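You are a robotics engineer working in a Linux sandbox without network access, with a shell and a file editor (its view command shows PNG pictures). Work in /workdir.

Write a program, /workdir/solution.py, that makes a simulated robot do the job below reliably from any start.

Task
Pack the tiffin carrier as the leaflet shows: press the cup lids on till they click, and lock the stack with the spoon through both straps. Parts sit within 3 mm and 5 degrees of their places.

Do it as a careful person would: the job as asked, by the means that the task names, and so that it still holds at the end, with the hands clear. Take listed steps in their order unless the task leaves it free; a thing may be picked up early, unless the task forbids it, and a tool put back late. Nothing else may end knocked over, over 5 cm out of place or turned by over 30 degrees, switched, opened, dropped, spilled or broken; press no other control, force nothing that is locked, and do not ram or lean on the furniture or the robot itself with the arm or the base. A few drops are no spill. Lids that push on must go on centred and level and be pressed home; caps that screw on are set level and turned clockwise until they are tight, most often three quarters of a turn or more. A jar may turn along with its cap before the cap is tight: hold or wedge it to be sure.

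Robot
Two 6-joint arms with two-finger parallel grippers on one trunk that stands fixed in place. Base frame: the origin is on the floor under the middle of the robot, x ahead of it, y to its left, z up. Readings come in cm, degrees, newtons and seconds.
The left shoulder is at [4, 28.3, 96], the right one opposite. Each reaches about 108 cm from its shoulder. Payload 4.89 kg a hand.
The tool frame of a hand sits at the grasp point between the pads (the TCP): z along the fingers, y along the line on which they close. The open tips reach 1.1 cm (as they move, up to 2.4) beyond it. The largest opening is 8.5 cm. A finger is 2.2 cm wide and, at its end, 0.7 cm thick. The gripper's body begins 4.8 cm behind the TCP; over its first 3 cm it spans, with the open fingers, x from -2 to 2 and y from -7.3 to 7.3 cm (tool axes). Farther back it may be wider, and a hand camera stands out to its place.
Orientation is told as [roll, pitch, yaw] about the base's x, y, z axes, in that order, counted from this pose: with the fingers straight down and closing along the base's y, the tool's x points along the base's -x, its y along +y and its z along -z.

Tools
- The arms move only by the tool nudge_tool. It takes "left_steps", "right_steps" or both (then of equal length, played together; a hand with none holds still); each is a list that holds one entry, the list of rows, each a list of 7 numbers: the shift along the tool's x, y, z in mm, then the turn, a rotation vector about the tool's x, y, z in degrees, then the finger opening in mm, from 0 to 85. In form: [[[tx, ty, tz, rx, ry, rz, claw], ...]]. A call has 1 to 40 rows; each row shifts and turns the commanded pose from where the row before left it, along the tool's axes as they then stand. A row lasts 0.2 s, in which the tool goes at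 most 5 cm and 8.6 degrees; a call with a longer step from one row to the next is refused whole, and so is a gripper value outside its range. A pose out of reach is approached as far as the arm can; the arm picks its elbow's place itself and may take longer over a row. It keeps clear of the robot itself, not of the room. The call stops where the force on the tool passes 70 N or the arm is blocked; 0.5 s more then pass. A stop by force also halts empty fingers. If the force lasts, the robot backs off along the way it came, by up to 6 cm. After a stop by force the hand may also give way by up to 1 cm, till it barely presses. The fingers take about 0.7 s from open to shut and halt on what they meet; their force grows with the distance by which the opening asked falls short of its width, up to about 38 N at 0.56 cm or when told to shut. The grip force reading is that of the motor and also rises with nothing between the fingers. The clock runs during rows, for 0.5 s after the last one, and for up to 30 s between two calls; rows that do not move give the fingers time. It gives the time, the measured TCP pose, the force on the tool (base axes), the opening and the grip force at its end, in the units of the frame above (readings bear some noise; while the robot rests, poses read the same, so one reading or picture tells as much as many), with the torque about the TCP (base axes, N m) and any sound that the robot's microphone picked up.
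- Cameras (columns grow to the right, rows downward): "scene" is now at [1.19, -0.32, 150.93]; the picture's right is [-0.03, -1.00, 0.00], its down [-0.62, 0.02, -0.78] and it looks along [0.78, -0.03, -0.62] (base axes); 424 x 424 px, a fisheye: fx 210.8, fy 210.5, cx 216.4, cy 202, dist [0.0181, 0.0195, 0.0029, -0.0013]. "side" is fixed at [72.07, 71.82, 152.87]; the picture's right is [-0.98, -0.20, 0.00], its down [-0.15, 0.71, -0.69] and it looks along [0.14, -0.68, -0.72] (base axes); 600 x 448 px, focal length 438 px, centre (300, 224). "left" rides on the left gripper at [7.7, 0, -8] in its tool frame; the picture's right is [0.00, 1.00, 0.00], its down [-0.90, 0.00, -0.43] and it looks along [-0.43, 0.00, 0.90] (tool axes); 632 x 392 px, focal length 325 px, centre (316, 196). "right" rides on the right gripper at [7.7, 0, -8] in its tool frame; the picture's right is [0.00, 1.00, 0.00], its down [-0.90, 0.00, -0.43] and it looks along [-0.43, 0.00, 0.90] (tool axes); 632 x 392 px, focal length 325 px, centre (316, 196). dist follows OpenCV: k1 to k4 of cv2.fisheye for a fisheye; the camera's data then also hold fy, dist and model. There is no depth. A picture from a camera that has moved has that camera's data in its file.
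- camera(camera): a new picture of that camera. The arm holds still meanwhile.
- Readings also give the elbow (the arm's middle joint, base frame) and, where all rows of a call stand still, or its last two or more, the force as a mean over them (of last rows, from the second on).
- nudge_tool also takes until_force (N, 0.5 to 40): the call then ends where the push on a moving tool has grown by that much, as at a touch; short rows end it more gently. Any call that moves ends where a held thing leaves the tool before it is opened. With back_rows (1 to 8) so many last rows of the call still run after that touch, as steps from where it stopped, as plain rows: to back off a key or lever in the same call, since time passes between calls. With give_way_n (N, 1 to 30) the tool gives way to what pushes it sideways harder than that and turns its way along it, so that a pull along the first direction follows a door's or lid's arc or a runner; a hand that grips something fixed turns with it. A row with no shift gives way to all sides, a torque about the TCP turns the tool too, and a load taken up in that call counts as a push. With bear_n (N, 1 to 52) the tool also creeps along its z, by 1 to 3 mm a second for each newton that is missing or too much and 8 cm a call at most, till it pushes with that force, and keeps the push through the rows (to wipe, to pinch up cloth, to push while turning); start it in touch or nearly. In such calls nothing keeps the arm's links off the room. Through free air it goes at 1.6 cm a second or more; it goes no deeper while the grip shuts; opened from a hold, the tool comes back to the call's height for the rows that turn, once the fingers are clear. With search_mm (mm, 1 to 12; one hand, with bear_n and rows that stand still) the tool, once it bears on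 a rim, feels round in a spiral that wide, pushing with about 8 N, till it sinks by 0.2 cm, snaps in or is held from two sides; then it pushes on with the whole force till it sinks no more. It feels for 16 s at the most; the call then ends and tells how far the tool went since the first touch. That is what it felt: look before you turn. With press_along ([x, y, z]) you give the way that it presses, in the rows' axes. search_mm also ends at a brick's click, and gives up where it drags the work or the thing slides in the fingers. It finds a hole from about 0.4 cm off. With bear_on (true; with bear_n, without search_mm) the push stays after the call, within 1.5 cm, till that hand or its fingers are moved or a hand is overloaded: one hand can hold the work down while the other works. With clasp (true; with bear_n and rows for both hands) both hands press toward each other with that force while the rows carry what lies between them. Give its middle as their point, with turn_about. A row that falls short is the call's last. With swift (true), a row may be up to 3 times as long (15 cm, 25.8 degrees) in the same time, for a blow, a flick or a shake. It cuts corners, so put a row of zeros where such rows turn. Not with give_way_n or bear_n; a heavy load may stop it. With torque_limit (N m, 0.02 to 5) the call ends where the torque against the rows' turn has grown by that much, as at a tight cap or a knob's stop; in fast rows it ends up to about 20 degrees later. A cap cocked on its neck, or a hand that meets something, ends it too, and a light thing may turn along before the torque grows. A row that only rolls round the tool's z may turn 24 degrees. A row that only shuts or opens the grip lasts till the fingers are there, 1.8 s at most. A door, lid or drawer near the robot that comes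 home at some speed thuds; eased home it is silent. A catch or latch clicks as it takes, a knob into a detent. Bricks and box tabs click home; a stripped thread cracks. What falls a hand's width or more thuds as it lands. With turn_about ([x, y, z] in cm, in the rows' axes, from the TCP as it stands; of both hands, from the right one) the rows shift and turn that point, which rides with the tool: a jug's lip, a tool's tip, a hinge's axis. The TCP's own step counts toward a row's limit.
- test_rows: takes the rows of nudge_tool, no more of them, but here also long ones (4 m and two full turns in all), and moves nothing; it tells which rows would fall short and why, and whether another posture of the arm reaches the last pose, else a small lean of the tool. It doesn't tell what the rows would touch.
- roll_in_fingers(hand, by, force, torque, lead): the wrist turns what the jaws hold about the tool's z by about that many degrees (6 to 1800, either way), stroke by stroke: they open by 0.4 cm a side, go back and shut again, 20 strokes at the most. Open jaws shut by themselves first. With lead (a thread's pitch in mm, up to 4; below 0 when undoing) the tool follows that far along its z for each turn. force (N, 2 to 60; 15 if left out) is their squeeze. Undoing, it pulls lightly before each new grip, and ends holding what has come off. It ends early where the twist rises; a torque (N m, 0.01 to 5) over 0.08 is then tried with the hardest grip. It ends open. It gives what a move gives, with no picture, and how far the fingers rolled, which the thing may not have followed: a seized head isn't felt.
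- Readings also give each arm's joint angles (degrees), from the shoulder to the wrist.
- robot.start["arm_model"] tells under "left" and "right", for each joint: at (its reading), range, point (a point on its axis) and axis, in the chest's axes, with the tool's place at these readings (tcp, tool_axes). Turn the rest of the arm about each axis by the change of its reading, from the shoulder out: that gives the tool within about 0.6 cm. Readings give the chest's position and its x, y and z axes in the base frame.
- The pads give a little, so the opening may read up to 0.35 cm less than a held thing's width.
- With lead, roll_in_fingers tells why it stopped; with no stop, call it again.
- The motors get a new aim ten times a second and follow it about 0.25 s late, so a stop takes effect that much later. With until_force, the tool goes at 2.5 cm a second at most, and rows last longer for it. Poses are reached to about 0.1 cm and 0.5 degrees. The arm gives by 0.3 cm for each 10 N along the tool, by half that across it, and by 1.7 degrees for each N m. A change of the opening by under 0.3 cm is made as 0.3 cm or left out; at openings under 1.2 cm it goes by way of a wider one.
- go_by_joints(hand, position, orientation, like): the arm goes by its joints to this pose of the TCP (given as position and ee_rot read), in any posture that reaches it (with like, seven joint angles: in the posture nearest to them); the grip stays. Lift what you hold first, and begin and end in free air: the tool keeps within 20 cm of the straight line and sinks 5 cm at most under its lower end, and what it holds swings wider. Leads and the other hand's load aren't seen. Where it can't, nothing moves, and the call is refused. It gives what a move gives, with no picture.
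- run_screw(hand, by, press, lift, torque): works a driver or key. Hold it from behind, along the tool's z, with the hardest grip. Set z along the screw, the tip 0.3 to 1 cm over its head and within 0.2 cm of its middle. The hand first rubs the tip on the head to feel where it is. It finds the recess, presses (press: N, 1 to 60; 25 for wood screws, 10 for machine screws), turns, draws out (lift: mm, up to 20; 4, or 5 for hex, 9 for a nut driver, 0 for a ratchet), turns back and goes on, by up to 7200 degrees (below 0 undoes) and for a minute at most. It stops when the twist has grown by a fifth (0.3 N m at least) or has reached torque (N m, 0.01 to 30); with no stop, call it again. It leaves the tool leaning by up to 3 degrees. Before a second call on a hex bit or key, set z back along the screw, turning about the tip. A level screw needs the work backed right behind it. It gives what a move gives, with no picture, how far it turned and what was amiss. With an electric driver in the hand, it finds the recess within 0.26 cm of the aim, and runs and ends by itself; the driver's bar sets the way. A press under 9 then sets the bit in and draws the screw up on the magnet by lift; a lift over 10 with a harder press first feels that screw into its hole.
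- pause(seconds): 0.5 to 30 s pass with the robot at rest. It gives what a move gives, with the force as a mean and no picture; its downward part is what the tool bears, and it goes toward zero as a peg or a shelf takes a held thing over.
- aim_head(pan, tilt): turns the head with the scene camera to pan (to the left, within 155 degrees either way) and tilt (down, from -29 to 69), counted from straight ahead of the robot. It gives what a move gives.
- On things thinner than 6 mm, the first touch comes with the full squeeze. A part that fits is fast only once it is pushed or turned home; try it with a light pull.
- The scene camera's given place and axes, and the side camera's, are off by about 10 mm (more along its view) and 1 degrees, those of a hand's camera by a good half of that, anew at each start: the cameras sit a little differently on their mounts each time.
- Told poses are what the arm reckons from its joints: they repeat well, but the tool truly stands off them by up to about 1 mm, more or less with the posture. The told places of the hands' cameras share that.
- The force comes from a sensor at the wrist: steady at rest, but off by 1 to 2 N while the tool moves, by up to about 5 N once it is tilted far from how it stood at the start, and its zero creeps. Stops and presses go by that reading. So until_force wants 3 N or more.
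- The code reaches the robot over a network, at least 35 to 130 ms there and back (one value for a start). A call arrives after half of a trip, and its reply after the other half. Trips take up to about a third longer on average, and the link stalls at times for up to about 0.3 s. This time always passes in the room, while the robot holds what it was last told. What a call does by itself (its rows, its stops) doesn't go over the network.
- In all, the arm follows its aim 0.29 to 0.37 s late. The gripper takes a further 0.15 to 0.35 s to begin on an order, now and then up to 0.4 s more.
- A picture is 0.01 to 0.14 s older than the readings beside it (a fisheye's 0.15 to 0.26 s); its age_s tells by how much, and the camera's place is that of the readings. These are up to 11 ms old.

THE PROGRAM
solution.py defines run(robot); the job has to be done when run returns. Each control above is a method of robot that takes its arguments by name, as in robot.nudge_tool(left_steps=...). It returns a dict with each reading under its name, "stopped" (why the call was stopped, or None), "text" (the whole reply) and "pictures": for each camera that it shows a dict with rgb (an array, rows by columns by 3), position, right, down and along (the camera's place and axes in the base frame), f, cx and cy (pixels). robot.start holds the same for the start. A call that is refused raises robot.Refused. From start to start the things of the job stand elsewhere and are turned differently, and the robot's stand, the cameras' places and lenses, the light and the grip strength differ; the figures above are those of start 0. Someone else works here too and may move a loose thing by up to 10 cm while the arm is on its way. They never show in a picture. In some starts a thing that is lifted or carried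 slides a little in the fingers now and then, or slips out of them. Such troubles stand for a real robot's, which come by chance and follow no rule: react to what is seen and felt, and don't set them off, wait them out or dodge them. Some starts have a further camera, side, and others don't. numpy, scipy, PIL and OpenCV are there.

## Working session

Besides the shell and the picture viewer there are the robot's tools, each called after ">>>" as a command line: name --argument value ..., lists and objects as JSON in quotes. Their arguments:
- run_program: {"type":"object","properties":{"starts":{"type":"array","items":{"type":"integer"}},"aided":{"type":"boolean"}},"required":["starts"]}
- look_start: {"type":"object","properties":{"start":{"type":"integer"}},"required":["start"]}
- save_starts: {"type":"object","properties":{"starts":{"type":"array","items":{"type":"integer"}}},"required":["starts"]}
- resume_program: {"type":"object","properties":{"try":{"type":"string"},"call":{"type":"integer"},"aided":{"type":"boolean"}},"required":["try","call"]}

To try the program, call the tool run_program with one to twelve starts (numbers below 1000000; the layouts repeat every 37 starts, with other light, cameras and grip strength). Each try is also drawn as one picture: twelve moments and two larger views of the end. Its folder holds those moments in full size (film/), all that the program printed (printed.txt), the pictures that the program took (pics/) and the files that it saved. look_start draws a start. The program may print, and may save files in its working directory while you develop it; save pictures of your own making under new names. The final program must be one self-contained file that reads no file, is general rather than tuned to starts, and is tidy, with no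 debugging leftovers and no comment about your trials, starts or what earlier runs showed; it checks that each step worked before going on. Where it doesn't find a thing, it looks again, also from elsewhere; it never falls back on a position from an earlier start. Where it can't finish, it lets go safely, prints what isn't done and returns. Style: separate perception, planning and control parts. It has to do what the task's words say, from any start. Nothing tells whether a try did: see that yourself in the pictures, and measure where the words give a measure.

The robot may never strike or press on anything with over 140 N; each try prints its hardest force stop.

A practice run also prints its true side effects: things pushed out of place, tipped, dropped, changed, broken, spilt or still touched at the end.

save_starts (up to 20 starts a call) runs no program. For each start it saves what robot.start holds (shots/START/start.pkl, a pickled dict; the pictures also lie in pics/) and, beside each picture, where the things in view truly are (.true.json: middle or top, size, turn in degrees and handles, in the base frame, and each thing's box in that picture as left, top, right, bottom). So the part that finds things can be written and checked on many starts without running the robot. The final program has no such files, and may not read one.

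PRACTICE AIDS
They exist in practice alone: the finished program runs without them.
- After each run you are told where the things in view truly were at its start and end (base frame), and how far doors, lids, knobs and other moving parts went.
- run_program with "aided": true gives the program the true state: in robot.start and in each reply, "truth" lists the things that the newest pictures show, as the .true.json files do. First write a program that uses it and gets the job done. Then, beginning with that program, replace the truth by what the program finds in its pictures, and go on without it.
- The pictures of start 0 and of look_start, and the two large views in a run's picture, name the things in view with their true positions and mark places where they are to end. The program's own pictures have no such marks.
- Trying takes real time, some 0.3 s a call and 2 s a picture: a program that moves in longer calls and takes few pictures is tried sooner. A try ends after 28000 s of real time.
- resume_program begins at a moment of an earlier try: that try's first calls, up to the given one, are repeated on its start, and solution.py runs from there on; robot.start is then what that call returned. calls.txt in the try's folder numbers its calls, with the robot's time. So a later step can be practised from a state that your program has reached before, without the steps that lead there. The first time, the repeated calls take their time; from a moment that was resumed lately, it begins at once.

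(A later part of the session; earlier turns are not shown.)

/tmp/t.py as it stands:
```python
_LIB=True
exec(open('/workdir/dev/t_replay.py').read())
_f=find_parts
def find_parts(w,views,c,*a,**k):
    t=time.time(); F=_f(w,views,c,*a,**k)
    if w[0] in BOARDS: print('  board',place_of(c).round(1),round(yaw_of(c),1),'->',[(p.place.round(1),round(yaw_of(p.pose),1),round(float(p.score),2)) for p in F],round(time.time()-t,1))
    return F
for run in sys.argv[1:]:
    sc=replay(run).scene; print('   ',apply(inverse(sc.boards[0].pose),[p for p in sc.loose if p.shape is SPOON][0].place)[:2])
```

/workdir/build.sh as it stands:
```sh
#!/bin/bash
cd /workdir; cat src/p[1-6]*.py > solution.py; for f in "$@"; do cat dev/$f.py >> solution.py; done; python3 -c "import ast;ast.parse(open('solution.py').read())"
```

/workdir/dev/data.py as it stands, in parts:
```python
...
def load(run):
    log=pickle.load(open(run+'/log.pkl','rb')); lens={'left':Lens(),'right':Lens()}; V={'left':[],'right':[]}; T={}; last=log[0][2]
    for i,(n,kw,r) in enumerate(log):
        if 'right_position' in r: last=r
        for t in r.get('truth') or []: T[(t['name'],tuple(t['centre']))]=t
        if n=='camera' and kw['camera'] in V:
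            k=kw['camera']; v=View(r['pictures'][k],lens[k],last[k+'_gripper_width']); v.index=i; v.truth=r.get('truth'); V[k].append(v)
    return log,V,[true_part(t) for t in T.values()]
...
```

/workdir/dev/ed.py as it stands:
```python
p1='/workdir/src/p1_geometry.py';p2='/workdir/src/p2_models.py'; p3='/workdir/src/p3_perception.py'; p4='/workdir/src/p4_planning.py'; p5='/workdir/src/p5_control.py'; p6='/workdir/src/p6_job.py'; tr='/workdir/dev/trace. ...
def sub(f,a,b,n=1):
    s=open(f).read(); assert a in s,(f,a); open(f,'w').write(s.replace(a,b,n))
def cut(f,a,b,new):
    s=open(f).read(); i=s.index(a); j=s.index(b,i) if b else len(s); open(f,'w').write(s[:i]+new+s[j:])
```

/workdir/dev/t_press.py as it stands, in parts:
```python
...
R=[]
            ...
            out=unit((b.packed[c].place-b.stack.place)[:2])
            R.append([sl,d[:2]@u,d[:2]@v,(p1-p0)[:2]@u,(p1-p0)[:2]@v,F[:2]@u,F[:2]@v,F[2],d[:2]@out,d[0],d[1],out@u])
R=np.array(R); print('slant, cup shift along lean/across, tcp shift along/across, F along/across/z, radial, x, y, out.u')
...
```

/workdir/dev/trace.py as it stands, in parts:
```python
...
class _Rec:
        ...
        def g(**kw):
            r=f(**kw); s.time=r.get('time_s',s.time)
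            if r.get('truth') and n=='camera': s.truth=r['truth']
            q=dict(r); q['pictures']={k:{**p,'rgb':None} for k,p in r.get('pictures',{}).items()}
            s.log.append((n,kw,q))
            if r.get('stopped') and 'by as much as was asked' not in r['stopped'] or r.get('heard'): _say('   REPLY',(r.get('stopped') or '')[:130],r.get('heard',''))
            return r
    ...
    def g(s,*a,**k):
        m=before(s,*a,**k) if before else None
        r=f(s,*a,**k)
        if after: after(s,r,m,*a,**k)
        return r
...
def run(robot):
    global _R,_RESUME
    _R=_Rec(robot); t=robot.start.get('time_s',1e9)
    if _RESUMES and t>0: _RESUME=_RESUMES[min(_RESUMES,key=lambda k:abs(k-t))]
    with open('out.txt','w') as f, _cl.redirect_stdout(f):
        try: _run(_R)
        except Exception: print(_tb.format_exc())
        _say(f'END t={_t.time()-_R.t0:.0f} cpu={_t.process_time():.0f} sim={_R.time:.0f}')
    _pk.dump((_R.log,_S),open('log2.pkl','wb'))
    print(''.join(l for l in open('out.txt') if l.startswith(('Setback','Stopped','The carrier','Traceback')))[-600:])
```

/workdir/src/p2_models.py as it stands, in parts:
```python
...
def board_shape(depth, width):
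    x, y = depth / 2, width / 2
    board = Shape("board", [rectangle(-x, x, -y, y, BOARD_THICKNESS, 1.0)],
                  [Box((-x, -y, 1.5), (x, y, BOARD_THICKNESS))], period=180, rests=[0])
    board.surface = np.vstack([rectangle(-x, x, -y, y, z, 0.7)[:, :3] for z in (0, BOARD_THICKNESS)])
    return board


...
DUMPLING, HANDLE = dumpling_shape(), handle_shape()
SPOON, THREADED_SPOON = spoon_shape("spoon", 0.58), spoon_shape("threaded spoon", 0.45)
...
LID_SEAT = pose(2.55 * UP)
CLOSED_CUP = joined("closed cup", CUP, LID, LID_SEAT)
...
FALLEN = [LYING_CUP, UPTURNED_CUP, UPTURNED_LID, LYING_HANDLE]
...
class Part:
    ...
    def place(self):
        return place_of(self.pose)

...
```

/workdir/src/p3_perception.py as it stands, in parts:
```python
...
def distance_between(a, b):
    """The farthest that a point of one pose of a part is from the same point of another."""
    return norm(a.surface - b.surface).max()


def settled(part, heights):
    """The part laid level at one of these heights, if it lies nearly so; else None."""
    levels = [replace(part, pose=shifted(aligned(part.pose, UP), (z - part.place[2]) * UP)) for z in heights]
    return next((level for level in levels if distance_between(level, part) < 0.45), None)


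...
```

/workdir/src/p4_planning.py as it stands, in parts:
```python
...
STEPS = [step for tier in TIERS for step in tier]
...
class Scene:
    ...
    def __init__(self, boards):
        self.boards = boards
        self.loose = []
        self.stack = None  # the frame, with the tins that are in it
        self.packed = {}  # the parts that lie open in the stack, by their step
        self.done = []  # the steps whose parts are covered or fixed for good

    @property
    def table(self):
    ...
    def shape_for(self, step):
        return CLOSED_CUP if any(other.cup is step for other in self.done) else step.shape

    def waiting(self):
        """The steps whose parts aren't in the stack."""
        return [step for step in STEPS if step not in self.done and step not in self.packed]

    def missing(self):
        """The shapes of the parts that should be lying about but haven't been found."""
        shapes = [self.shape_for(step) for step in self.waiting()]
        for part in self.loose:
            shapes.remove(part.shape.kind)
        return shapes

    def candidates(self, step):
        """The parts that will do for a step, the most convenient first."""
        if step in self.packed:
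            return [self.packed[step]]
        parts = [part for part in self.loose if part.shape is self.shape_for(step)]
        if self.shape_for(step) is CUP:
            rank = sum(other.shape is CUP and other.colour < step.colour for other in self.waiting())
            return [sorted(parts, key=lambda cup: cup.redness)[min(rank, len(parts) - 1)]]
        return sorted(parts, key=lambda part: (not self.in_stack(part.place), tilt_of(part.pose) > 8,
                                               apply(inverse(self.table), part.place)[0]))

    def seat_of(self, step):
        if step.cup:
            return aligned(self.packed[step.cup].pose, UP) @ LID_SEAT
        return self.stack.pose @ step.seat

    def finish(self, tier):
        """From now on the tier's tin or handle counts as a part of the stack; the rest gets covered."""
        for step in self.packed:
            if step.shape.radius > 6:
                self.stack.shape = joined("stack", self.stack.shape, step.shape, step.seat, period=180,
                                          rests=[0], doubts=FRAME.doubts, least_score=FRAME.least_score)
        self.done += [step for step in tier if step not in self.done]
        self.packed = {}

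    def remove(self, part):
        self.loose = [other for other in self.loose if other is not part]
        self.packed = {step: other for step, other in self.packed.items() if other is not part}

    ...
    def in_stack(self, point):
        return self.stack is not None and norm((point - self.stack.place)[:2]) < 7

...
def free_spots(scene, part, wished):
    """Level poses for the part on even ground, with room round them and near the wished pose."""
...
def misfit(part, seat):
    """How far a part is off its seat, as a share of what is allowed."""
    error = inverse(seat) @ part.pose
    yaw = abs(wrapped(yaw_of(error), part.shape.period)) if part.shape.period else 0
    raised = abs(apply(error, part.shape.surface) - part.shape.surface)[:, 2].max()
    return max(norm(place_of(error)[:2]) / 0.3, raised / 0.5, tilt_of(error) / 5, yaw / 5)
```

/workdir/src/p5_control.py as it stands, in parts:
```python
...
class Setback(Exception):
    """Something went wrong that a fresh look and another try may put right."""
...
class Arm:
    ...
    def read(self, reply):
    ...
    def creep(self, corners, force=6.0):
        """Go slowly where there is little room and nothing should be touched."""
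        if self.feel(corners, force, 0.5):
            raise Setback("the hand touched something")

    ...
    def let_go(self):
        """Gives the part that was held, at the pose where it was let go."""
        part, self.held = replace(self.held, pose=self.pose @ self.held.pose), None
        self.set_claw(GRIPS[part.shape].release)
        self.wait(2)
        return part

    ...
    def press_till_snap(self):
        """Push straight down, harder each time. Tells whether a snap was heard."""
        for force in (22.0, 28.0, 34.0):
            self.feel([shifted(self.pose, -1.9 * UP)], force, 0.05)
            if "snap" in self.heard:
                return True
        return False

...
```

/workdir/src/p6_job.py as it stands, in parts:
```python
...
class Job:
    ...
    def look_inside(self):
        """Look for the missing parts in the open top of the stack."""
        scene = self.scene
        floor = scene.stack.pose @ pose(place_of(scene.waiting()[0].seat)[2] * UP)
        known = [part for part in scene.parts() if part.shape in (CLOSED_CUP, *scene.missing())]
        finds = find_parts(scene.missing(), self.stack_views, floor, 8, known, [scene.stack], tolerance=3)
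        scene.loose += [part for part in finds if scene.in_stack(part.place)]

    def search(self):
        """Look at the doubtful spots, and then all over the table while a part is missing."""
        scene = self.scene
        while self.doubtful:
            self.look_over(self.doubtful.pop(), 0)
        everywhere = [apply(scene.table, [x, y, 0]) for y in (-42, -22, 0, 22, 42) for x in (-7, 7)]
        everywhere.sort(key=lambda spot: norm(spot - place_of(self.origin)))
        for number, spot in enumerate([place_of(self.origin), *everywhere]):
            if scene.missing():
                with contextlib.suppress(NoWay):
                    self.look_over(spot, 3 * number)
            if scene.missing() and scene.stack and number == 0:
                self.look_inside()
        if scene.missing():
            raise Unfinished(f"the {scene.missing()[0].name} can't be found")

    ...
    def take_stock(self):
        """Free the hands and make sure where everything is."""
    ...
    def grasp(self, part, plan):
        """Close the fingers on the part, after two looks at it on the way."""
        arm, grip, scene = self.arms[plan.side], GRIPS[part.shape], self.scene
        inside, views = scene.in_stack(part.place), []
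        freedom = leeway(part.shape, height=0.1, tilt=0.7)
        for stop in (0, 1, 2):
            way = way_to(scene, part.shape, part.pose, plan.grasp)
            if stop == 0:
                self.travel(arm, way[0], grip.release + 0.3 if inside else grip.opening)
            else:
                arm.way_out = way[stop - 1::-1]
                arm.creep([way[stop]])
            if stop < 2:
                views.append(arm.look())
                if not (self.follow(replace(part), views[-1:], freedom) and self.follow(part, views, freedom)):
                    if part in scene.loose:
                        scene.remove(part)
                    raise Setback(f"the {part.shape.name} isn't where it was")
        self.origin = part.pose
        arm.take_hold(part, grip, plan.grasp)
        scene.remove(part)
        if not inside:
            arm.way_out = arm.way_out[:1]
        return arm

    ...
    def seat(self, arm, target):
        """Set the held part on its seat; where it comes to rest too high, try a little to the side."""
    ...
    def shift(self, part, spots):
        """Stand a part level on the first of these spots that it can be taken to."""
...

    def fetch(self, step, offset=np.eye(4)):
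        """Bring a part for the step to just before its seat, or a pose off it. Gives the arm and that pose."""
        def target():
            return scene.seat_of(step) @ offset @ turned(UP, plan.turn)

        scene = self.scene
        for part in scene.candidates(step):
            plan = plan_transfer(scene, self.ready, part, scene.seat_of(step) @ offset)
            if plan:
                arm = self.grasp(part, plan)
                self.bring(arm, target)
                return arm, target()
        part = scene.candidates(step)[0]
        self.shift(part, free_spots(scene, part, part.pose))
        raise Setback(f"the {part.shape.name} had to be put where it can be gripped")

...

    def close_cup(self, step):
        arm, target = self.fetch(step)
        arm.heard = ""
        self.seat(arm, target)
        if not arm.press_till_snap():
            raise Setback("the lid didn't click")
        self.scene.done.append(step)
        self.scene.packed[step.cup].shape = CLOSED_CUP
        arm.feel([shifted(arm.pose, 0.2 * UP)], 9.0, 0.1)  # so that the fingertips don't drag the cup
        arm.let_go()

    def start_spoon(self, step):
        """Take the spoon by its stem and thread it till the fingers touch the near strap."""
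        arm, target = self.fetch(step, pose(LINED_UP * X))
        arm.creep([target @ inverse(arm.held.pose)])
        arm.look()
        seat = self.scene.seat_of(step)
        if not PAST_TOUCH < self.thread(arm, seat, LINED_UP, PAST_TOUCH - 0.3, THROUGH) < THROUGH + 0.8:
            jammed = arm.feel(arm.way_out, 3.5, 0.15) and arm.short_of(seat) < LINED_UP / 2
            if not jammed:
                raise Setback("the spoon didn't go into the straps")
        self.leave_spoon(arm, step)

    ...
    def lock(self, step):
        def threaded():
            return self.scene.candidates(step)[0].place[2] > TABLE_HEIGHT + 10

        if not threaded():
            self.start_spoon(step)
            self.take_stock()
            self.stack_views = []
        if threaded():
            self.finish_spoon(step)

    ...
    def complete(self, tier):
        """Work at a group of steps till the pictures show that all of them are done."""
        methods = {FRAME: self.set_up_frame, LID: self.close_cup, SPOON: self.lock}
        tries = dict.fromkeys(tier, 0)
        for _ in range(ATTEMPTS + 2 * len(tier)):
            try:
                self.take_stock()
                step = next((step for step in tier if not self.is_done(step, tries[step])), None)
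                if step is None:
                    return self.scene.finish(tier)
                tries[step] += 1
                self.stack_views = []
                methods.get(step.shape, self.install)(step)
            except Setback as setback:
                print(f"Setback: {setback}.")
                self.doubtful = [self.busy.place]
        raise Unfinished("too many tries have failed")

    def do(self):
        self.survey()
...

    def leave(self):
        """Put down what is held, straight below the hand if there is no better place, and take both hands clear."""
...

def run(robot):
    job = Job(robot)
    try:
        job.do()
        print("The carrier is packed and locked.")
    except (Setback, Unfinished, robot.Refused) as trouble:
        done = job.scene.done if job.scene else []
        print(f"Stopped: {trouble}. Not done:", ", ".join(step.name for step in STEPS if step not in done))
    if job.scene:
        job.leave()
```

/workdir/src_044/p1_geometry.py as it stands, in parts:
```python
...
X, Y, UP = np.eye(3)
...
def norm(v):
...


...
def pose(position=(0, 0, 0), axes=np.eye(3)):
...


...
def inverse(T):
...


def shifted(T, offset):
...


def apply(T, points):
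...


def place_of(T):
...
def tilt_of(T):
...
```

```bash
cd /workdir; sed -i 's/period=180, rests=\[0\])$/period=180, rests=[0], least_score=0.25)/' src/p2_models.py; grep -n "least_score=0.25" src/p2_models.py; cat > /tmp/e.py <<'E'
s=open('/workdir/dev/t_press.py').read()
s=s.replace("R.append([sl,","Q.append((round(d[:2]@u,2),round(d[:2]@v,2),run,i,round(sl),int(np.sign(A[:2,0]@u)),round((p1-p0)[2],2),[round((np.array(log[j][2][side+'_position'])-p0)[:2]@u,2) for j in (i-2,i,i+1,i+2,i+3)],round(np.array(r[side+'_torque'])[:2]@v,2),round(out@u,1),round((b.stack.place-a.stack.place)[:2]@u,2)));R.append([sl,").replace("R=[]","R=[];Q=[]")
s+="for q in sorted(Q)[:8]+sorted(Q)[40:46]+sorted(Q)[-22:]: print(str(q).replace('np.float64',''))\n"
open('/tmp/t.py','w').write(s)
E
python3 /tmp/e.py; OMP_NUM_THREADS=1 python3 /tmp/t.py 038 044 047 048 | tr -d "()'"
```

```text
208:                  [Box((-x, -y, 1.5), (x, y, BOARD_THICKNESS))], period=180, rests=[0], least_score=0.25)
slant, cup shift along lean/across, tcp shift along/across, F along/across/z, radial, x, y, out.u
17 [ 0.23  0.03 -0.03 -0.07 -0.01 -0.18  0.37  1.92 -0.04 -0.04  0.02 -0.7 ] 
  sd [0.11 0.06 0.04 0.04 0.05 0.7  0.49 0.76 0.06 0.06 0.04 0.66]
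70 [ 8.25  0.04  0.01  0.01 -0.03 -0.05 -0.12  2.    0.04 -0.02  0.01  0.91] 
  sd [0.25 0.11 0.05 0.06 0.06 0.85 0.63 0.96 0.11 0.08 0.1  0.08]
10 [14.35  0.03 -0.02  0.03 -0.03 -0.58  0.25  2.26  0.03  0.   -0.04  0.75] 
  sd [0.32 0.12 0.07 0.05 0.06 0.93 0.76 0.91 0.1  0.08 0.11 0.14]
-0.26, 0.05, 048_start28, 261, 9, -1, -0.29, [0.09, 0.04, -0.1, -0.09, -0.1], -0.07, 0.8, 0.0
-0.22, -0.0, 038_start22, 361, 8, 1, -0.24, [0.05, -0.09, -0.16, -0.17, -0.17], 0.11, 1.0, -0.01
-0.2, -0.07, 047_start24, 341, 9, -1, -0.35, [0.01, -0.04, -0.18, -0.18, -0.18], -0.02, 0.8, 0.02
-0.19, -0.05, 047_start27, 218, 8, -1, -0.34, [0.0, -0.03, -0.2, -0.2, -0.2], -0.27, 0.7, -0.0
-0.18, 0.07, 038_start14, 282, 9, -1, -0.32, [-0.05, -0.06, -0.18, -0.18, -0.18], -0.06, 0.8, 0.01
-0.17, -0.02, 044_start1, 242, 8, 1, -0.12, [0.0, -0.01, -0.13, -0.13, -0.13], -0.11, 1.0, 0.01
-0.16, 0.03, 048_start61, 246, 8, -1, -0.48, [-0.02, -0.01, -0.19, -0.18, -0.18], -0.12, 0.8, 0.03
-0.15, -0.02, 044_start7, 262, 14, -1, -0.21, [0.11, 0.11, -0.02, -0.02, -0.02], -0.15, 0.7, 0.01
0.04, 0.09, 044_start23, 313, 14, 1, -0.31, [-0.05, -0.05, -0.02, -0.02, -0.02], -0.06, 1.0, -0.01
0.05, -0.1, 048_start24, 223, 8, -1, -0.37, [0.02, 0.03, 0.07, 0.06, 0.06], 0.03, 0.9, 0.01
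0.05, -0.03, 044_start5, 279, 9, 1, -0.39, [0.04, -0.0, 0.1, 0.1, 0.09], -0.12, 1.0, 0.01
0.05, -0.03, 044_start7, 229, 9, -1, -0.38, [-0.05, 0.03, 0.06, 0.06, 0.06], -0.2, 0.8, -0.0
0.05, -0.01, 048_start67, 270, 0, 1, -0.48, [-0.01, -0.1, 0.02, 0.01, 0.02], -0.06, -1.0, 0.01
0.05, 0.0, 038_start16, 277, 8, -1, -0.28, [0.01, 0.1, 0.11, 0.14, 0.14], -0.04, 0.8, 0.01
0.12, 0.03, 047_start28, 517, 8, 1, -0.26, [0.01, -0.01, 0.13, 0.13, 0.13], -0.18, 1.0, -0.01
0.13, -0.09, 038_start13, 250, 14, -1, -0.27, [-0.06, -0.0, 0.07, 0.07, 0.07], -0.21, 0.7, 0.02
0.13, -0.04, 044_start18, 223, 0, 1, -0.37, [0.08, -0.03, 0.07, 0.07, 0.07], 0.02, -1.0, -0.02
0.13, -0.0, 044_start18, 256, 8, 1, -0.32, [0.07, -0.03, 0.09, 0.09, 0.09], 0.12, 1.0, 0.02
0.13, 0.07, 047_start43, 223, 9, -1, -0.41, [-0.04, 0.11, 0.11, 0.11, 0.11], -0.06, 0.9, 0.0
0.13, 0.08, 047_start27, 308, 8, 1, -0.36, [-0.02, -0.04, 0.06, 0.04, 0.04], 0.14, 0.9, 0.01
0.14, -0.1, 044_start19, 319, 14, -1, -0.24, [-0.03, 0.06, 0.24, 0.23, 0.23], 0.13, 0.7, 0.0
0.14, -0.05, 044_start11, 331, 8, 1, -0.18, [0.02, -0.03, 0.04, 0.04, 0.04], 0.03, 1.0, 0.0
0.14, -0.03, 048_start34, 340, 8, 1, -0.14, [0.05, 0.03, 0.06, 0.06, 0.06], 0.02, 1.0, 0.01
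0.14, -0.0, 038_start0, 225, 9, -1, -0.15, [-0.01, 0.04, 0.06, 0.05, 0.04], 0.11, 0.8, 0.01
0.15, -0.02, 047_start21, 289, 8, 1, -0.38, [-0.01, 0.03, 0.16, 0.16, 0.16], 0.08, 1.0, -0.0
0.15, -0.01, 047_start20, 249, 8, -1, -0.41, [-0.01, 0.12, 0.11, 0.11, 0.12], 0.06, 0.8, -0.0
0.16, -0.04, 044_start8, 222, 9, -1, -0.38, [0.05, 0.07, 0.13, 0.13, 0.13], 0.04, 0.8, 0.01
0.16, -0.03, 047_start46, 243, 0, 1, -0.35, [0.02, -0.1, 0.09, 0.09, 0.09], -0.16, -1.0, -0.01
0.16, -0.02, 048_start33, 240, 0, 1, -0.36, [-0.01, -0.07, 0.03, 0.03, 0.03], 0.01, -1.0, 0.0
0.16, -0.0, 038_start12, 278, 8, 1, -0.39, [0.03, -0.01, 0.1, 0.1, 0.1], 0.01, 1.0, 0.01
0.16, 0.02, 038_start36, 273, 9, -1, -0.39, [-0.02, 0.11, 0.12, 0.1, 0.1], 0.06, 0.8, 0.01
0.18, 0.01, 047_start20, 345, 8, 1, -0.27, [0.01, -0.11, 0.05, 0.04, 0.04], 0.21, 1.0, -0.0
0.2, 0.0, 048_start31, 248, 8, 1, -0.34, [0.0, 0.03, 0.15, 0.15, 0.15], -0.02, 1.0, -0.04
0.21, -0.0, 047_start46, 366, 14, -1, -0.29, [-0.08, -0.03, 0.24, 0.23, 0.23], -0.03, 0.8, 0.06
0.21, 0.02, 044_start19, 256, 8, 1, -0.32, [-0.06, 0.04, 0.15, 0.14, 0.14], 0.03, 1.0, 0.0
0.22, 0.02, 048_start67, 303, 8, 1, -0.29, [0.03, 0.01, 0.13, 0.13, 0.13], -0.02, 1.0, 0.0
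```

```bash
cd /workdir; cat > /tmp/t.py <<'E'
import pickle,numpy as np
np.set_printoptions(precision=2,suppress=True,linewidth=200)
for run,i in (('047_start27',218),('047_start46',366),('048_start61',246),('048_start67',303)):
    log,S=pickle.load(open('/workdir/runs/'+run+'/log2.pkl','rb'))
    for j in range(i-3,i+3):
        n,kw,r=log[j]; s='right' if 'right_steps' in kw else 'left'
        if n!='nudge_tool': continue
        R=np.array(kw[s+'_steps'][0]); print(j,len(R),R.sum(0)[:6],np.array(r[s+'_position']),r[s+'_ee_rot'],r[s+'_wrist_force'],(r['stopped'] or '')[11:18])
    print(log[i][2]['stopped'])
E
python3 /tmp/t.py
```

```text
215 3 [ 0.1 -0.9  0.  -0.2  0.   0.1] [77.48  0.15 84.59] [0.3, -7.9, 44.0] [-0.2, 0.1, -0.4] 
216 9 [ 3.8  0.1 25.6  0.3 -0.1  0.1] [77.45  0.14 81.97] [0.3, -7.9, 44.0] [-0.7, -0.5, 0.4] 
217 20 [ 1.8  0.  13.5  0.3 -0.1  0.1] [77.44  0.15 81.17] [0.0, -8.3, 44.0] [-0.6, -0.2, 1.3] row 16 
218 40 [ 2.7  0.  18.8  0.   0.   0. ] [77.43  0.11 80.83] [-0.2, -8.3, 44.0] [-0.3, -0.3, 3.2] row 35 
219 4 [-0.3  0.  -2.   0.   0.   0. ] [77.3   0.01 80.89] [-0.2, -8.3, 44.1] [-0.4, -0.8, 0.4] 
220 1 [0. 0. 0. 0. 0. 0.] [77.3   0.01 80.9 ] [-0.2, -8.4, 44.1] [-0.6, -0.9, 0.9] 
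stopped in row 35 (right hand): the force on the tool changed by as much as was asked; the commanded pose now lies on the row's line, as far along as the tool got
363 3 [-0.7  0.3  0.2 -0.4  0.1 -0.4] [73.44 -4.   84.73] [0.2, -14.1, -81.9] [1.5, 1.1, -0.6] 
364 9 [ 6.6 -0.6 25.6  0.2  0.1 -0.1] [73.35 -3.93 82.04] [0.2, -13.6, -81.9] [1.9, 1.0, -0.4] 
365 19 [ 2.6  0.2 13.3  0.2 -0.4 -0.1] [73.34 -4.01 81.21] [-0.3, -14.1, -81.7] [1.9, 1.1, 0.4] row 15 
366 40 [ 4.6  0.1 18.4  0.   0.   0. ] [73.43 -3.97 80.92] [-0.1, -14.0, -81.8] [1.7, 2.1, 3.1] row 30 
367 4 [-0.5  0.  -1.9  0.   0.   0. ] [73.41 -4.24 80.99] [-0.3, -14.0, -81.8] [1.7, 2.0, -1.1] 
368 1 [0. 0. 0. 0. 0. 0.] [73.41 -4.23 80.98] [-0.3, -14.0, -81.8] [1.6, 1.0, -0.6] 
stopped in row 30 (right hand): the force on the tool changed by as much as was asked; the commanded pose now lies on the row's line, as far along as the tool got
243 3 [-0.3  0.2  0.   0.   0.1  0. ] [82.44 -9.5  84.47] [0.1, -8.0, 36.8] [-0.2, -0.4, -0.8] 
244 9 [ 3.9 -0.7 25.1  0.   0.   0. ] [82.43 -9.6  81.98] [0.1, -8.0, 36.8] [-0.1, -0.3, -0.3] 
245 21 [ 1.7  0.1 14.4  0.   0.   0. ] [82.45 -9.59 81.22] [0.1, -8.0, 36.8] [1.1, -0.8, 0.9] row 15 
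246 40 [ 2.6  0.  18.8  0.   0.   0. ] [82.44 -9.6  80.74] [0.0, -8.3, 36.9] [0.8, 0.7, 2.5] row 35 
247 4 [-0.3  0.  -2.   0.   0.   0. ] [82.28 -9.68 80.81] [0.1, -8.0, 36.8] [0.7, -0.7, -1.5] 
248 1 [0. 0. 0. 0. 0. 0.] [82.28 -9.67 80.83] [0.1, -8.0, 36.8] [0.1, -0.7, -0.4] 
stopped in row 35 (right hand): the force on the tool changed by as much as was asked; the commanded pose now lies on the row's line, as far along as the tool got
300 3 [-0.4  0.6 -0.1  0.4 -0.3  0.2] [74.45  2.75 84.61] [-0.2, 7.9, -71.7] [-0.1, 1.1, -0.2] 
301 9 [-3.7 -0.2 26.3 -0.2  0.1  0.1] [74.4   2.76 82.  ] [-0.2, 7.9, -72.2] [-0.3, 0.7, 0.2] 
302 21 [-2.3  0.3 14.2 -0.1  0.1 -0.4] [74.47  2.75 81.06] [-0.2, 7.9, -71.7] [-0.2, 1.2, 0.7] row 16 
303 40 [-2.6  0.1 18.8  0.   0.   0. ] [74.52  2.78 80.77] [0.1, 8.1, -71.6] [0.2, 0.7, 1.9] row 32 
304 4 [ 0.3  0.  -2.   0.   0.   0. ] [74.42  2.87 80.86] [0.0, 8.1, -71.6] [0.5, 0.8, -1.7] 
305 1 [0. 0. 0. 0. 0. 0.] [74.42  2.87 80.87] [0.0, 8.1, -71.6] [0.6, 0.7, -1.0] 
stopped in row 32 (right hand): the force on the tool changed by as much as was asked; the commanded pose now lies on the row's line, as far along as the tool got
```

```bash
cd /workdir; cat > dev/t_final.py <<'E'
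import re,glob,sys,numpy as np,collections
np.set_printoptions(precision=2,suppress=True,linewidth=200)
V=lambda s:np.array(list(map(float,s.split()))); D=collections.defaultdict(list)
for f in sorted(glob.glob('/workdir/runs/*/out.txt')):
    run=f.split('/')[3]
    if run[:3] not in sys.argv[1:] or 'is packed and' not in open(f).read(): continue
    L={}
    for l in open(f):
        m=re.search(r'\[(\d+)\].*SEAT (.*) s([\d.]+) off \[(.*?)\] tilt ([\d.]+) yaw (\S+) misfit ([\d.]+) true \[(.*?)\] (\S+)',l)
        if m: L[m[2]]=m
    for n,m in L.items():
        t=V(m[8]); D['cup' if 'relish' in n else 'dumpling' if 'dump' in n else n].append(np.linalg.norm(t[:2]))
        if np.linalg.norm(t)>.24: print(run,m[1],n,'meas',V(m[4]),'true',t,m[9],'s',m[3])
for k,a in D.items(): print(k,len(a),np.percentile(a,[50,90,100]),end='; ')
E
python3 dev/t_final.py 038 044 047 048
```

```text
038_start0 302 green relish meas [ 0.05  0.15 -0.02] true [0.16 0.2  0.  ] 0 s 0.59
038_start13 329 green relish meas [ 0.14  0.09 -0.06] true [0.2 0.2 0. ] 0 s 0.64
038_start13 524 dumpling 1 meas [ 0.08 -0.05 -0.  ] true [ 0.24  0.05 -0.1 ] 0 s 0.59
038_start13 524 dumpling 3 meas [ 0.12 -0.   -0.  ] true [ 0.2  0.1 -0.1] 0 s 0.61
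038_start13 681 spoon meas [0.01 0.04 0.04] true [0.23 0.1  0.12] 0 s 0.58
044_start10 629 spoon meas [ 0.06 -0.09  0.08] true [ 0.23 -0.06  0.12] 0 s 0.59
047_start27 386 yellow relish meas [ 0.12 -0.13 -0.01] true [ 0.15 -0.2   0.  ] 0 s 0.62
047_start29 572 dumpling 1 meas [ 0.02 -0.11 -0.  ] true [ 0.04 -0.25 -0.1 ] 0 s 0.57
047_start46 568 dumpling 2 meas [ 0.1  -0.15  0.  ] true [ 0.11 -0.25 -0.1 ] 0 s 0.67
048_start31 666 spoon meas [ 0.02 -0.05 -0.06] true [ 0.13 -0.2   0.12] 0 s 0.65
048_start65 341 yellow relish meas [-0.18 -0.03  0.01] true [-0.26 -0.01  0.  ] 0 s 0.56
048_start65 536 dumpling 3 meas [-0.11 -0.03 -0.  ] true [-0.24 -0.   -0.1 ] 0 s 0.56
first deep tin 35 [0.1  0.14 0.14]; cup 105 [0.11 0.2  0.28]; second deep tin 35 [0.1  0.14 0.2 ]; divider 35 [0.05 0.13 0.18]; dumpling 105 [0.1  0.18 0.27]; flatbread tin 35 [0.1  0.14 0.2 ]; cover 35 [0.1  0.14 0.22]; handle 35 [0.1  0.14 0.14]; spoon 35 [0.11 0.2  0.25]; 
```

```bash
cd /workdir; cat > /tmp/t.py <<'E'
import re,glob,collections
n=0; C=collections.Counter()
for f in sorted(glob.glob('/workdir/runs/*/out.txt')):
    run=f.split('/')[3]
    if run[:3] not in ('022','029','038','044','047','048'): continue
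    L=open(f).read().split('\n'); n+=1; out=[]
    for i,l in enumerate(L):
        if 'slipped out' in l:
            j=max(k for k in range(i) if 'PICK' in L[k]); st=sum('stack 1' in x or 'stack 2' in x for x in L[j:i]); th=any('thread' in x for x in L[j:i])
            nx=next((x for x in L[i:] if 'PICK' in x),''); 
            out.append(l.split('the ')[1].replace(' slipped out of ','')+f'@{st}'+'T'*th+'->'+re.sub(r'\s+',' ',nx[nx.find('PICK')+5:nx.find(']',10)+1]))
    if out: print(run,'OK' if 'is packed' in '\n'.join(L) else 'FAIL',' ; '.join(out[:4]))
print(n)
E
python3 /tmp/t.py
```

```text
022_start10 FAIL frame@0->
022_start4 FAIL frame@0->frame [75.07 -3.21 73.82] ; cup@0->cup [ 67.91 -35.22 75.47] ; cup@0->cup [ 67.84 -35.18 75.48] ; lid@0->lid [73.42 -5.95 77.2 ]
029_start11 FAIL cup@0->cup [ 66.34 -22.66 75.65] ; divider@0->divider [ 86.1 -56.24 74. ]
029_start36 FAIL lid@0->lid [ 74.64 -49.11 75.57]
029_start8 OK handle@0->handle [ 87.58 -26.99 76.4 ]
038_start11 FAIL cup@0->
038_start14 FAIL lid@0->
038_start16 FAIL cup@0->cup [ 65.55 -21.67 75.6 ]
038_start36 OK spoon@0->spoon [ 98.48 -39.92 76.8 ]
038_start4 FAIL cup@0->cup [ 66.87 -31.31 75.47] ; cup@0->
044_start11 FAIL handle@0->
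044_start16 OK cover@0->cover [66.91 36.55 75.71]
044_start22 FAIL deep tin@0->deep tin [89.81 11. 75.8 ] ; handle@0->
044_start23 OK lid@0->lid [ 72.6 -46.39 75.61]
047_start27 OK cover@0->cover [75.2 34.51 75.73]
047_start30 FAIL upturned cup@0->
047_start43 OK closed cup@0->closed cup [72.57 -3.48 74.91] ; cover@0->cover [65.43 41.81 75.68]
047_start46 OK cup@0->cup [ 71.44 -28.46 75.7 ] ; lid@0->lid [ 75.32 -19.1 75.73]
048_start30 FAIL lid@1->closed cup [79.15 0.28 74.87]
048_start31 OK deep tin@0->deep tin [91.65 24.1 75.71]
048_start32 OK cup@0->cup [ 65.67 -42.83 75.66]
048_start67 OK cup@0->cup [ 69.35 -15.77 75.59] ; cup@0->cup [ 68.77 -30.71 75.58]
72
```

```bash
cd /workdir; cat dev/slips.py; cat > /tmp/t.py <<'E'
import re,glob,pickle,numpy as np
for f in sorted(glob.glob('/workdir/runs/*/out.txt')):
    run=f.split('/')[3]
    if run[:3] not in ('022','029','038','044','047','048'): continue
    L=open(f).read().split('\n')
    for i,l in enumerate(L):
        if 'slipped out' in l:
            j=max(k for k in range(i) if 'PICK' in L[k]); c=int(re.match(r'\[(\d+)',L[i-1])[1]); p=np.array(re.search(r'PICK.*?\[(.*?)\]',L[j])[1].split(),float); side='right' if 'right' in L[j] else 'left'
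            try: log,S=pickle.load(open(f.replace('out.txt','log2.pkl'),'rb'))
            except Exception: continue
            c0=int(re.match(r'\[(\d+)',L[j])[1]); g=[k for k in range(c0,c+1) if log[k][0]=='nudge_tool' and side+'_steps' in log[k][1] and log[k][1][side+'_steps'][0][0][6] in (0,36.6)]
            if not g: continue
            q=np.array(log[c][2][side+'_position'])-log[g[0]][2][side+'_position']
            print(run,l.split('the ')[1][:-16],'moved',q.round(1),'t',round(log[c][2]['time_s']-log[g[1]][2]['time_s'],1),log[c][2].get('heard',''))
E
python3 /tmp/t.py
```

```text
import sys,pickle,glob,re,numpy as np
for run in sorted(g for a in sys.argv[1:] for g in glob.glob(f'/workdir/runs/{a}*')):
    try: log,S=pickle.load(open(run+'/log2.pkl','rb'))
    except Exception: continue
    L=open(run+'/out.txt').read().split('\n'); n=0
    for l in L:
        m=re.match(r'\[(\d+)\]',l)
        if m: n=int(m[1])
        if 'slipped out' in l:
            i=n
            while i<len(log) and not(log[i][0]=='nudge_tool' and any(log[i][2][s+'_gripper_width']<.1 and s+'_steps' in log[i][1] for s in('left','right'))): i+=1
            if i>=len(log): print(run,l); continue
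            kw,r=log[i][1:]; s='right' if 'right_steps' in kw else 'left'
            j=i
            while not(log[j][0]=='nudge_tool' and len(log[j][1].get(s+'_steps',[[]])[0])==1): j-=1
            g=log[j][2]; d=np.subtract(r[s+'_position'],g[s+'_position'])
            print(run[14:],l[13:-27],'call',i,'+%d'%(i-j),'dt %.1f'%(r['time_s']-g['time_s']),'moved',d.round(1),(r['stopped'] or '')[8:20],'of',len(kw[s+'_steps'][0]),r.get('heard',''))
022_start10 frame moved [0.1 0.  3.5] t 2.5 
022_start4 frame moved [-2.9 -7.5  3.7] t 4.9 
022_start4 cup moved [ 1.   8.2 20.9] t 6.4 thud
022_start4 cup moved [-0.1  0.   3.2] t 1.8 
022_start4 lid moved [ 0.  -0.1 21. ] t 4.7 thud
029_start11 cup moved [0.1 0.1 3.5] t 1.9 
029_start11 divider moved [-0.   0.   4.3] t 2.3 
029_start36 lid moved [-4.  13.2 18.4] t 6.1 thud
029_start8 handle moved [-0.   0.   3.3] t 2.0 
038_start11 cup moved [ 0.   0.1 20.8] t 4.3 thud, thud
038_start14 lid moved [-1.8  4.7 20.9] t 6.6 thud
038_start16 cup moved [-0.  0.  2.] t 1.4 
038_start36 spoon moved [0.  0.  3.4] t 1.8 
038_start4 cup moved [-0.  -0.1 18.1] t 4.5 thud
038_start4 cup moved [-0.2  0.  16.6] t 4.5 
044_start11 handle moved [-0.1  0.1 18.5] t 4.4 thud
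044_start16 cover moved [-0.2  1.  15.2] t 4.0 
044_start22 deep tin moved [-1.   0.3 20.9] t 4.8 thud
044_start22 handle moved [-3.  -0.5 18.6] t 4.7 thud
044_start23 lid moved [-0.   0.1 13. ] t 4.0 
047_start27 cover moved [-0.2  0.9 19.3] t 4.4 
047_start30 upturned cup moved [7.4 5.6 6.1] t 6.5 
047_start43 closed cup moved [-0.1  0.   3.2] t 1.8 
047_start43 cover moved [-0.  -0.   3.5] t 1.9 
047_start46 cup moved [-0.1 -0.1 18.4] t 4.5 thud
047_start46 lid moved [-17.8  31.1  18.1] t 8.3 thud
048_start30 lid moved [-5.  12.9 12.1] t 17.2 
048_start31 deep tin moved [-0.   0.   3.5] t 2.4 
048_start32 cup moved [0.  0.  3.5] t 2.6 
048_start67 cup moved [-0.   0.   3.4] t 2.0 
048_start67 cup moved [-0.2  0.  17.7] t 4.3 thud
```

```bash
cd /workdir; cp -r src src_048; cat > /tmp/e.py <<'E'
exec(open('/workdir/dev/ed.py').read())
sub(p3,'''    return next((level for level in levels if distance_between(level, part) < 0.45), None)''','''    tolerance = 0.8 if part.shape is DUMPLING else 0.45  # its soft outline tells its height less well
    return next((level for level in levels if distance_between(level, part) < tolerance), None)''')
sub(p4,'''        return sorted(parts, key=lambda part: (not self.in_stack(part.place), tilt_of(part.pose) > 8,
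                                               apply(inverse(self.table), part.place)[0]))
''','''        return sorted(parts, key=lambda part: (tilt_of(part.pose) > 8, apply(inverse(self.table), part.place)[0]))

    def adopt(self, part):
        """Count a loose part as packed if it lies about on a seat that is meant for it. Tells whether it does."""
        for step in self.waiting():
            if part.shape is self.shape_for(step) and not step.cup and part in self.candidates(step):
                if norm(part.place - place_of(self.seat_of(step))) < 2.5:
                    self.remove(part)
                    self.packed[step] = part
                    return True
        return False
''')
sub(p4,'''        self.done = []  # the steps whose parts are covered or fixed for good
''','''        self.done = []  # the steps whose parts are covered or fixed for good
        self.askew = []  # those of them whose parts couldn't be brought within the tolerance
''')
sub(p4,'''        for step in self.packed:
            if step.shape.radius > 6:''','''        for step, part in self.packed.items():
            if misfit(part, self.seat_of(step)) > 1:
                self.askew.append(step)
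            if step.shape.radius > 6:''')
sub(p6,'''                self.look_inside()
        if scene.missing():''','''                self.look_inside()
            self.clear_stack()
        if scene.missing():''')
sub(p6,'''    def fetch(self, step, offset''','''    def clear_stack(self):
        """Take out what has dropped into the stack, unless it lies about where it belongs."""
        scene = self.scene
        for part in [part for part in scene.loose if scene.in_stack(part.place)]:
            if part.shape not in (SPOON, *FALLEN) and not scene.adopt(part):
                self.shift(part, free_spots(scene, part, part.pose))
                raise Setback(f"the {part.shape.name} had dropped into the carrier")

    def fetch(self, step, offset''')
sub(p6,'''        inside, views = scene.in_stack(part.place), []
''','''        inside, views, self.stack_views = scene.in_stack(part.place), [], []
''')
sub(p6,'''            self.take_stock()
            self.stack_views = []
''','''            self.take_stock()
''')
sub(p6,'''                tries[step] += 1
                self.stack_views = []
''','''                tries[step] += 1
''')
cut(p6,'    def close_cup(self, step):','    def start_spoon','''    def close_cup(self, step):
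        """Press the lid on. That may shift the cup, so lift it by the lid and set it on its seat again."""
        scene = self.scene
        arm, target = self.fetch(step)
        arm.heard = ""
        self.seat(arm, target)
        if not arm.press_till_snap():
            raise Setback("the lid didn't click")
        scene.done.append(step)
        arm.held = replace(scene.packed.pop(step.cup), shape=CLOSED_CUP, pose=arm.held.pose @ inverse(LID_SEAT))
        arm.as_taken = arm.held.pose
        arm.creep([shifted(arm.pose, 0.6 * UP)], force=9.0)
        self.seat(arm, pose(place_of(scene.seat_of(step.cup)), (arm.pose @ arm.held.pose)[:3, :3]))
        scene.packed[step.cup] = arm.let_go()

''')
cut(p6,'def run(robot):',None,'''def run(robot):
    job = Job(robot)
    try:
        job.do()
        print("The carrier is packed and locked.")
    except (Setback, Unfinished, robot.Refused) as trouble:
        done = job.scene.done if job.scene else []
        print(f"Stopped: {trouble}. Not done:", ", ".join(step.name for step in STEPS if step not in done))
    if job.scene:
        for step in job.scene.askew:
            print(f"The {step.name} seems to be more than 3 mm or 5 degrees off its place.")
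        job.leave()
''')
sub(tr,"'Setback','Stopped','The carrier','Traceback'","'Setback','Stopped','The ','Traceback'")
E
python3 /tmp/e.py; cat dev/resume.sh; cat dev/stop4.py; grep -n "stock" runs/048_start30/out.txt | sed -n 5,12p; grep -n "stock" runs/048_start35/out.txt | tail -4
```

```text
#!/bin/bash
# resume.sh "RUN:CALL RUN:CALL ..." [extra dev files]: build with the states that the runs had at those calls
cd /workdir; r=$1; shift 1; ./build.sh trace "$@"
python3 - $r >> solution.py <<'P'
import sys,pickle
D={}
for a in sys.argv[1:]:
    run,c,*c0=a.split(':'); c=int(c); c0=int(c0[0]) if c0 else c; log,S=pickle.load(open(f'/workdir/runs/{run}/log2.pkl','rb'))
    t=[r['time_s'] for _,_,r in log[:c+1] if 'time_s' in r][-1]
    D[float(t)]=[s[1] for s in S if s[0]==c0][-1]
print('_RESUMES='+repr(D))
P
_N=[0]
def _cnt(j,r,m):
    _N[0]+=1
    if _N[0]>=_MAXSTOCK: raise Unfinished('dev stop')
_MAXSTOCK=4
_wrap(Job,'take_stock',after=_cnt)
22:[96]   stock
32:[130]   stock
40:[155]   stock
51:[187]   stock
63:[218]   stock
76:[251]   stock
89:[284]   stock
104:[327]   stock
106:[334]   stock
116:[367]   stock
128:[399]   stock
136:[426]   stock
```

```bash
cd /workdir; sed -i 's/_MAXSTOCK=4/_MAXSTOCK=6/' dev/stop4.py; dev/resume.sh "048_start30:307:284 048_start35:405:367" stop4
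```

```text
(no output)
```

>>> resume_program --try "048_start30" --call 307 --aided true

```text
start 30: the program ran to its end; ended at 1205 s after 188 calls; force stops 0; side effects: none; picture: runs/049_start30/film.png
truly, at the start (base frame, cm): tiffin frame middle [89.5, 3.0, 83.2], turned 92.0 degrees; deep tiffin tin middle [70.3, 16.7, 78.6], turned -30.0 degrees; tiffin cover middle [74.3, 39.9, 76.6], turned 22.0 degrees; flatbread tin middle [93.9, 45.3, 77.4], turned 122.0 degrees; relish cup middle [69.6, -15.8, 77.1], turned 92.0 degrees; tiffin divider middle [89.0, -34.9, 77.4], turned 2.0 degrees; fried dumpling middle [85.3, -21.2, 77.4], turned 30.0 degrees; relish cup middle [69.9, -23.6, 77.1], turned 92.0 degrees; deep tiffin tin middle [94.1, 24.7, 78.6], turned 4.0 degrees; fried dumpling middle [78.1, -40.9, 77.4], turned -121.0 degrees; tiffin handle middle [91.3, -20.0, 79.1], turned -88.0 degrees; relish cup middle [70.2, -30.0, 77.1], turned -174.0 degrees; fried dumpling middle [85.0, -28.3, 77.4], turned 172.0 degrees; locking spoon middle [97.2, -23.3, 76.7], turned -88.0 degrees; relish cup lid middle [79.4, -13.1, 76.7], turned 166.0 degrees; relish cup lid middle [77.6, -23.3, 76.7], turned 92.0 degrees
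truly, at the end (base frame, cm): tiffin frame middle [75.9, 0.2, 83.2], turned 90.0 degrees; deep tiffin tin middle [75.9, 0.2, 77.4], turned -97.0 degrees; tiffin cover middle [74.3, 39.9, 76.6], turned 22.0 degrees; flatbread tin middle [93.9, 45.3, 77.4], turned 122.0 degrees; relish cup middle [78.9, 0.2, 76.4], turned 59.0 degrees; tiffin divider middle [89.0, -34.9, 77.4], turned 2.0 degrees; fried dumpling middle [85.3, -21.2, 77.4], turned 30.0 degrees; relish cup middle [74.3, 2.9, 76.4], turned 20.0 degrees; deep tiffin tin middle [94.1, 24.7, 78.6], turned 4.0 degrees; fried dumpling middle [78.1, -40.9, 77.4], turned -121.0 degrees; tiffin handle middle [91.3, -20.0, 79.1], turned -88.0 degrees; relish cup middle [74.5, -2.5, 76.4], turned -107.0 degrees; fried dumpling middle [85.0, -28.3, 77.4], turned 172.0 degrees; locking spoon middle [97.2, -23.3, 76.7], turned -88.0 degrees; relish cup lid middle [74.5, -2.5, 78.6], turned 94.0 degrees; relish cup lid middle [78.9, 0.2, 78.6], turned 119.0 degrees
Setback: the cup isn't where it was.
Setback: the lid had dropped into the carrier.
Stopped: dev stop. Not done: second deep tin, divider, dumpling 1, dumpling 2, dumpling 3, flatbread tin, cover, handle, spoon
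```

>>> resume_program --try "048_start35" --call 405 --aided true

```text
start 35: the program ran to its end; ended at 1324 s after 135 calls; force stops 0; side effects: none; picture: runs/050_start35/film.png
truly, at the start (base frame, cm): tiffin frame middle [86.7, -12.8, 83.2], turned 163.0 degrees; deep tiffin tin middle [65.3, 5.9, 78.6], turned 33.0 degrees; tiffin cover middle [67.7, 32.9, 76.4], turned -174.0 degrees; flatbread tin middle [87.3, 33.5, 77.3], turned 171.0 degrees; relish cup middle [64.6, -29.4, 77.1], turned 90.0 degrees; tiffin divider middle [83.4, -49.1, 77.4], turned 0.0 degrees; fried dumpling middle [79.5, -33.6, 77.4], turned -54.0 degrees; relish cup middle [64.6, -37.2, 77.1], turned 90.0 degrees; deep tiffin tin middle [82.8, 11.8, 78.6], turned 4.0 degrees; fried dumpling middle [64.7, -53.0, 77.4], turned -156.0 degrees; tiffin handle middle [86.1, -34.3, 79.1], turned -90.0 degrees; relish cup middle [64.7, -45.0, 77.1], turned 90.0 degrees; fried dumpling middle [72.7, -53.9, 77.4], turned -51.0 degrees; locking spoon middle [91.9, -37.7, 76.7], turned -90.0 degrees; relish cup lid middle [72.3, -29.4, 76.7], turned 90.0 degrees; relish cup lid middle [72.3, -37.2, 76.7], turned 90.0 degrees
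truly, at the end (base frame, cm): tiffin frame middle [69.2, -11.9, 83.2], turned 90.0 degrees; deep tiffin tin middle [69.3, -11.9, 77.4], turned -20.0 degrees; tiffin cover middle [67.7, 32.9, 76.4], turned -174.0 degrees; flatbread tin middle [69.2, -12.0, 87.2], turned 97.0 degrees; relish cup middle [72.5, -11.8, 76.4], turned 114.0 degrees; tiffin divider middle [68.5, -10.8, 82.2], turned 31.0 degrees; fried dumpling middle [66.0, -12.0, 82.2], turned -53.0 degrees; relish cup middle [67.6, -9.2, 76.4], turned 60.0 degrees; deep tiffin tin middle [69.2, -11.9, 82.9], turned -49.0 degrees; fried dumpling middle [70.8, -14.8, 82.2], turned 165.0 degrees; tiffin handle middle [86.1, -34.3, 79.1], turned -90.0 degrees; relish cup middle [67.7, -14.6, 76.4], turned 164.0 degrees; fried dumpling middle [70.8, -9.1, 82.2], turned 28.0 degrees; locking spoon middle [91.9, -37.7, 76.7], turned -90.0 degrees; relish cup lid middle [72.5, -11.8, 78.6], turned 125.0 degrees; relish cup lid middle [67.6, -9.2, 78.6], turned 33.0 degrees
Setback: the dumpling isn't where it was.
Stopped: dev stop. Not done: flatbread tin, cover, handle, spoon
```

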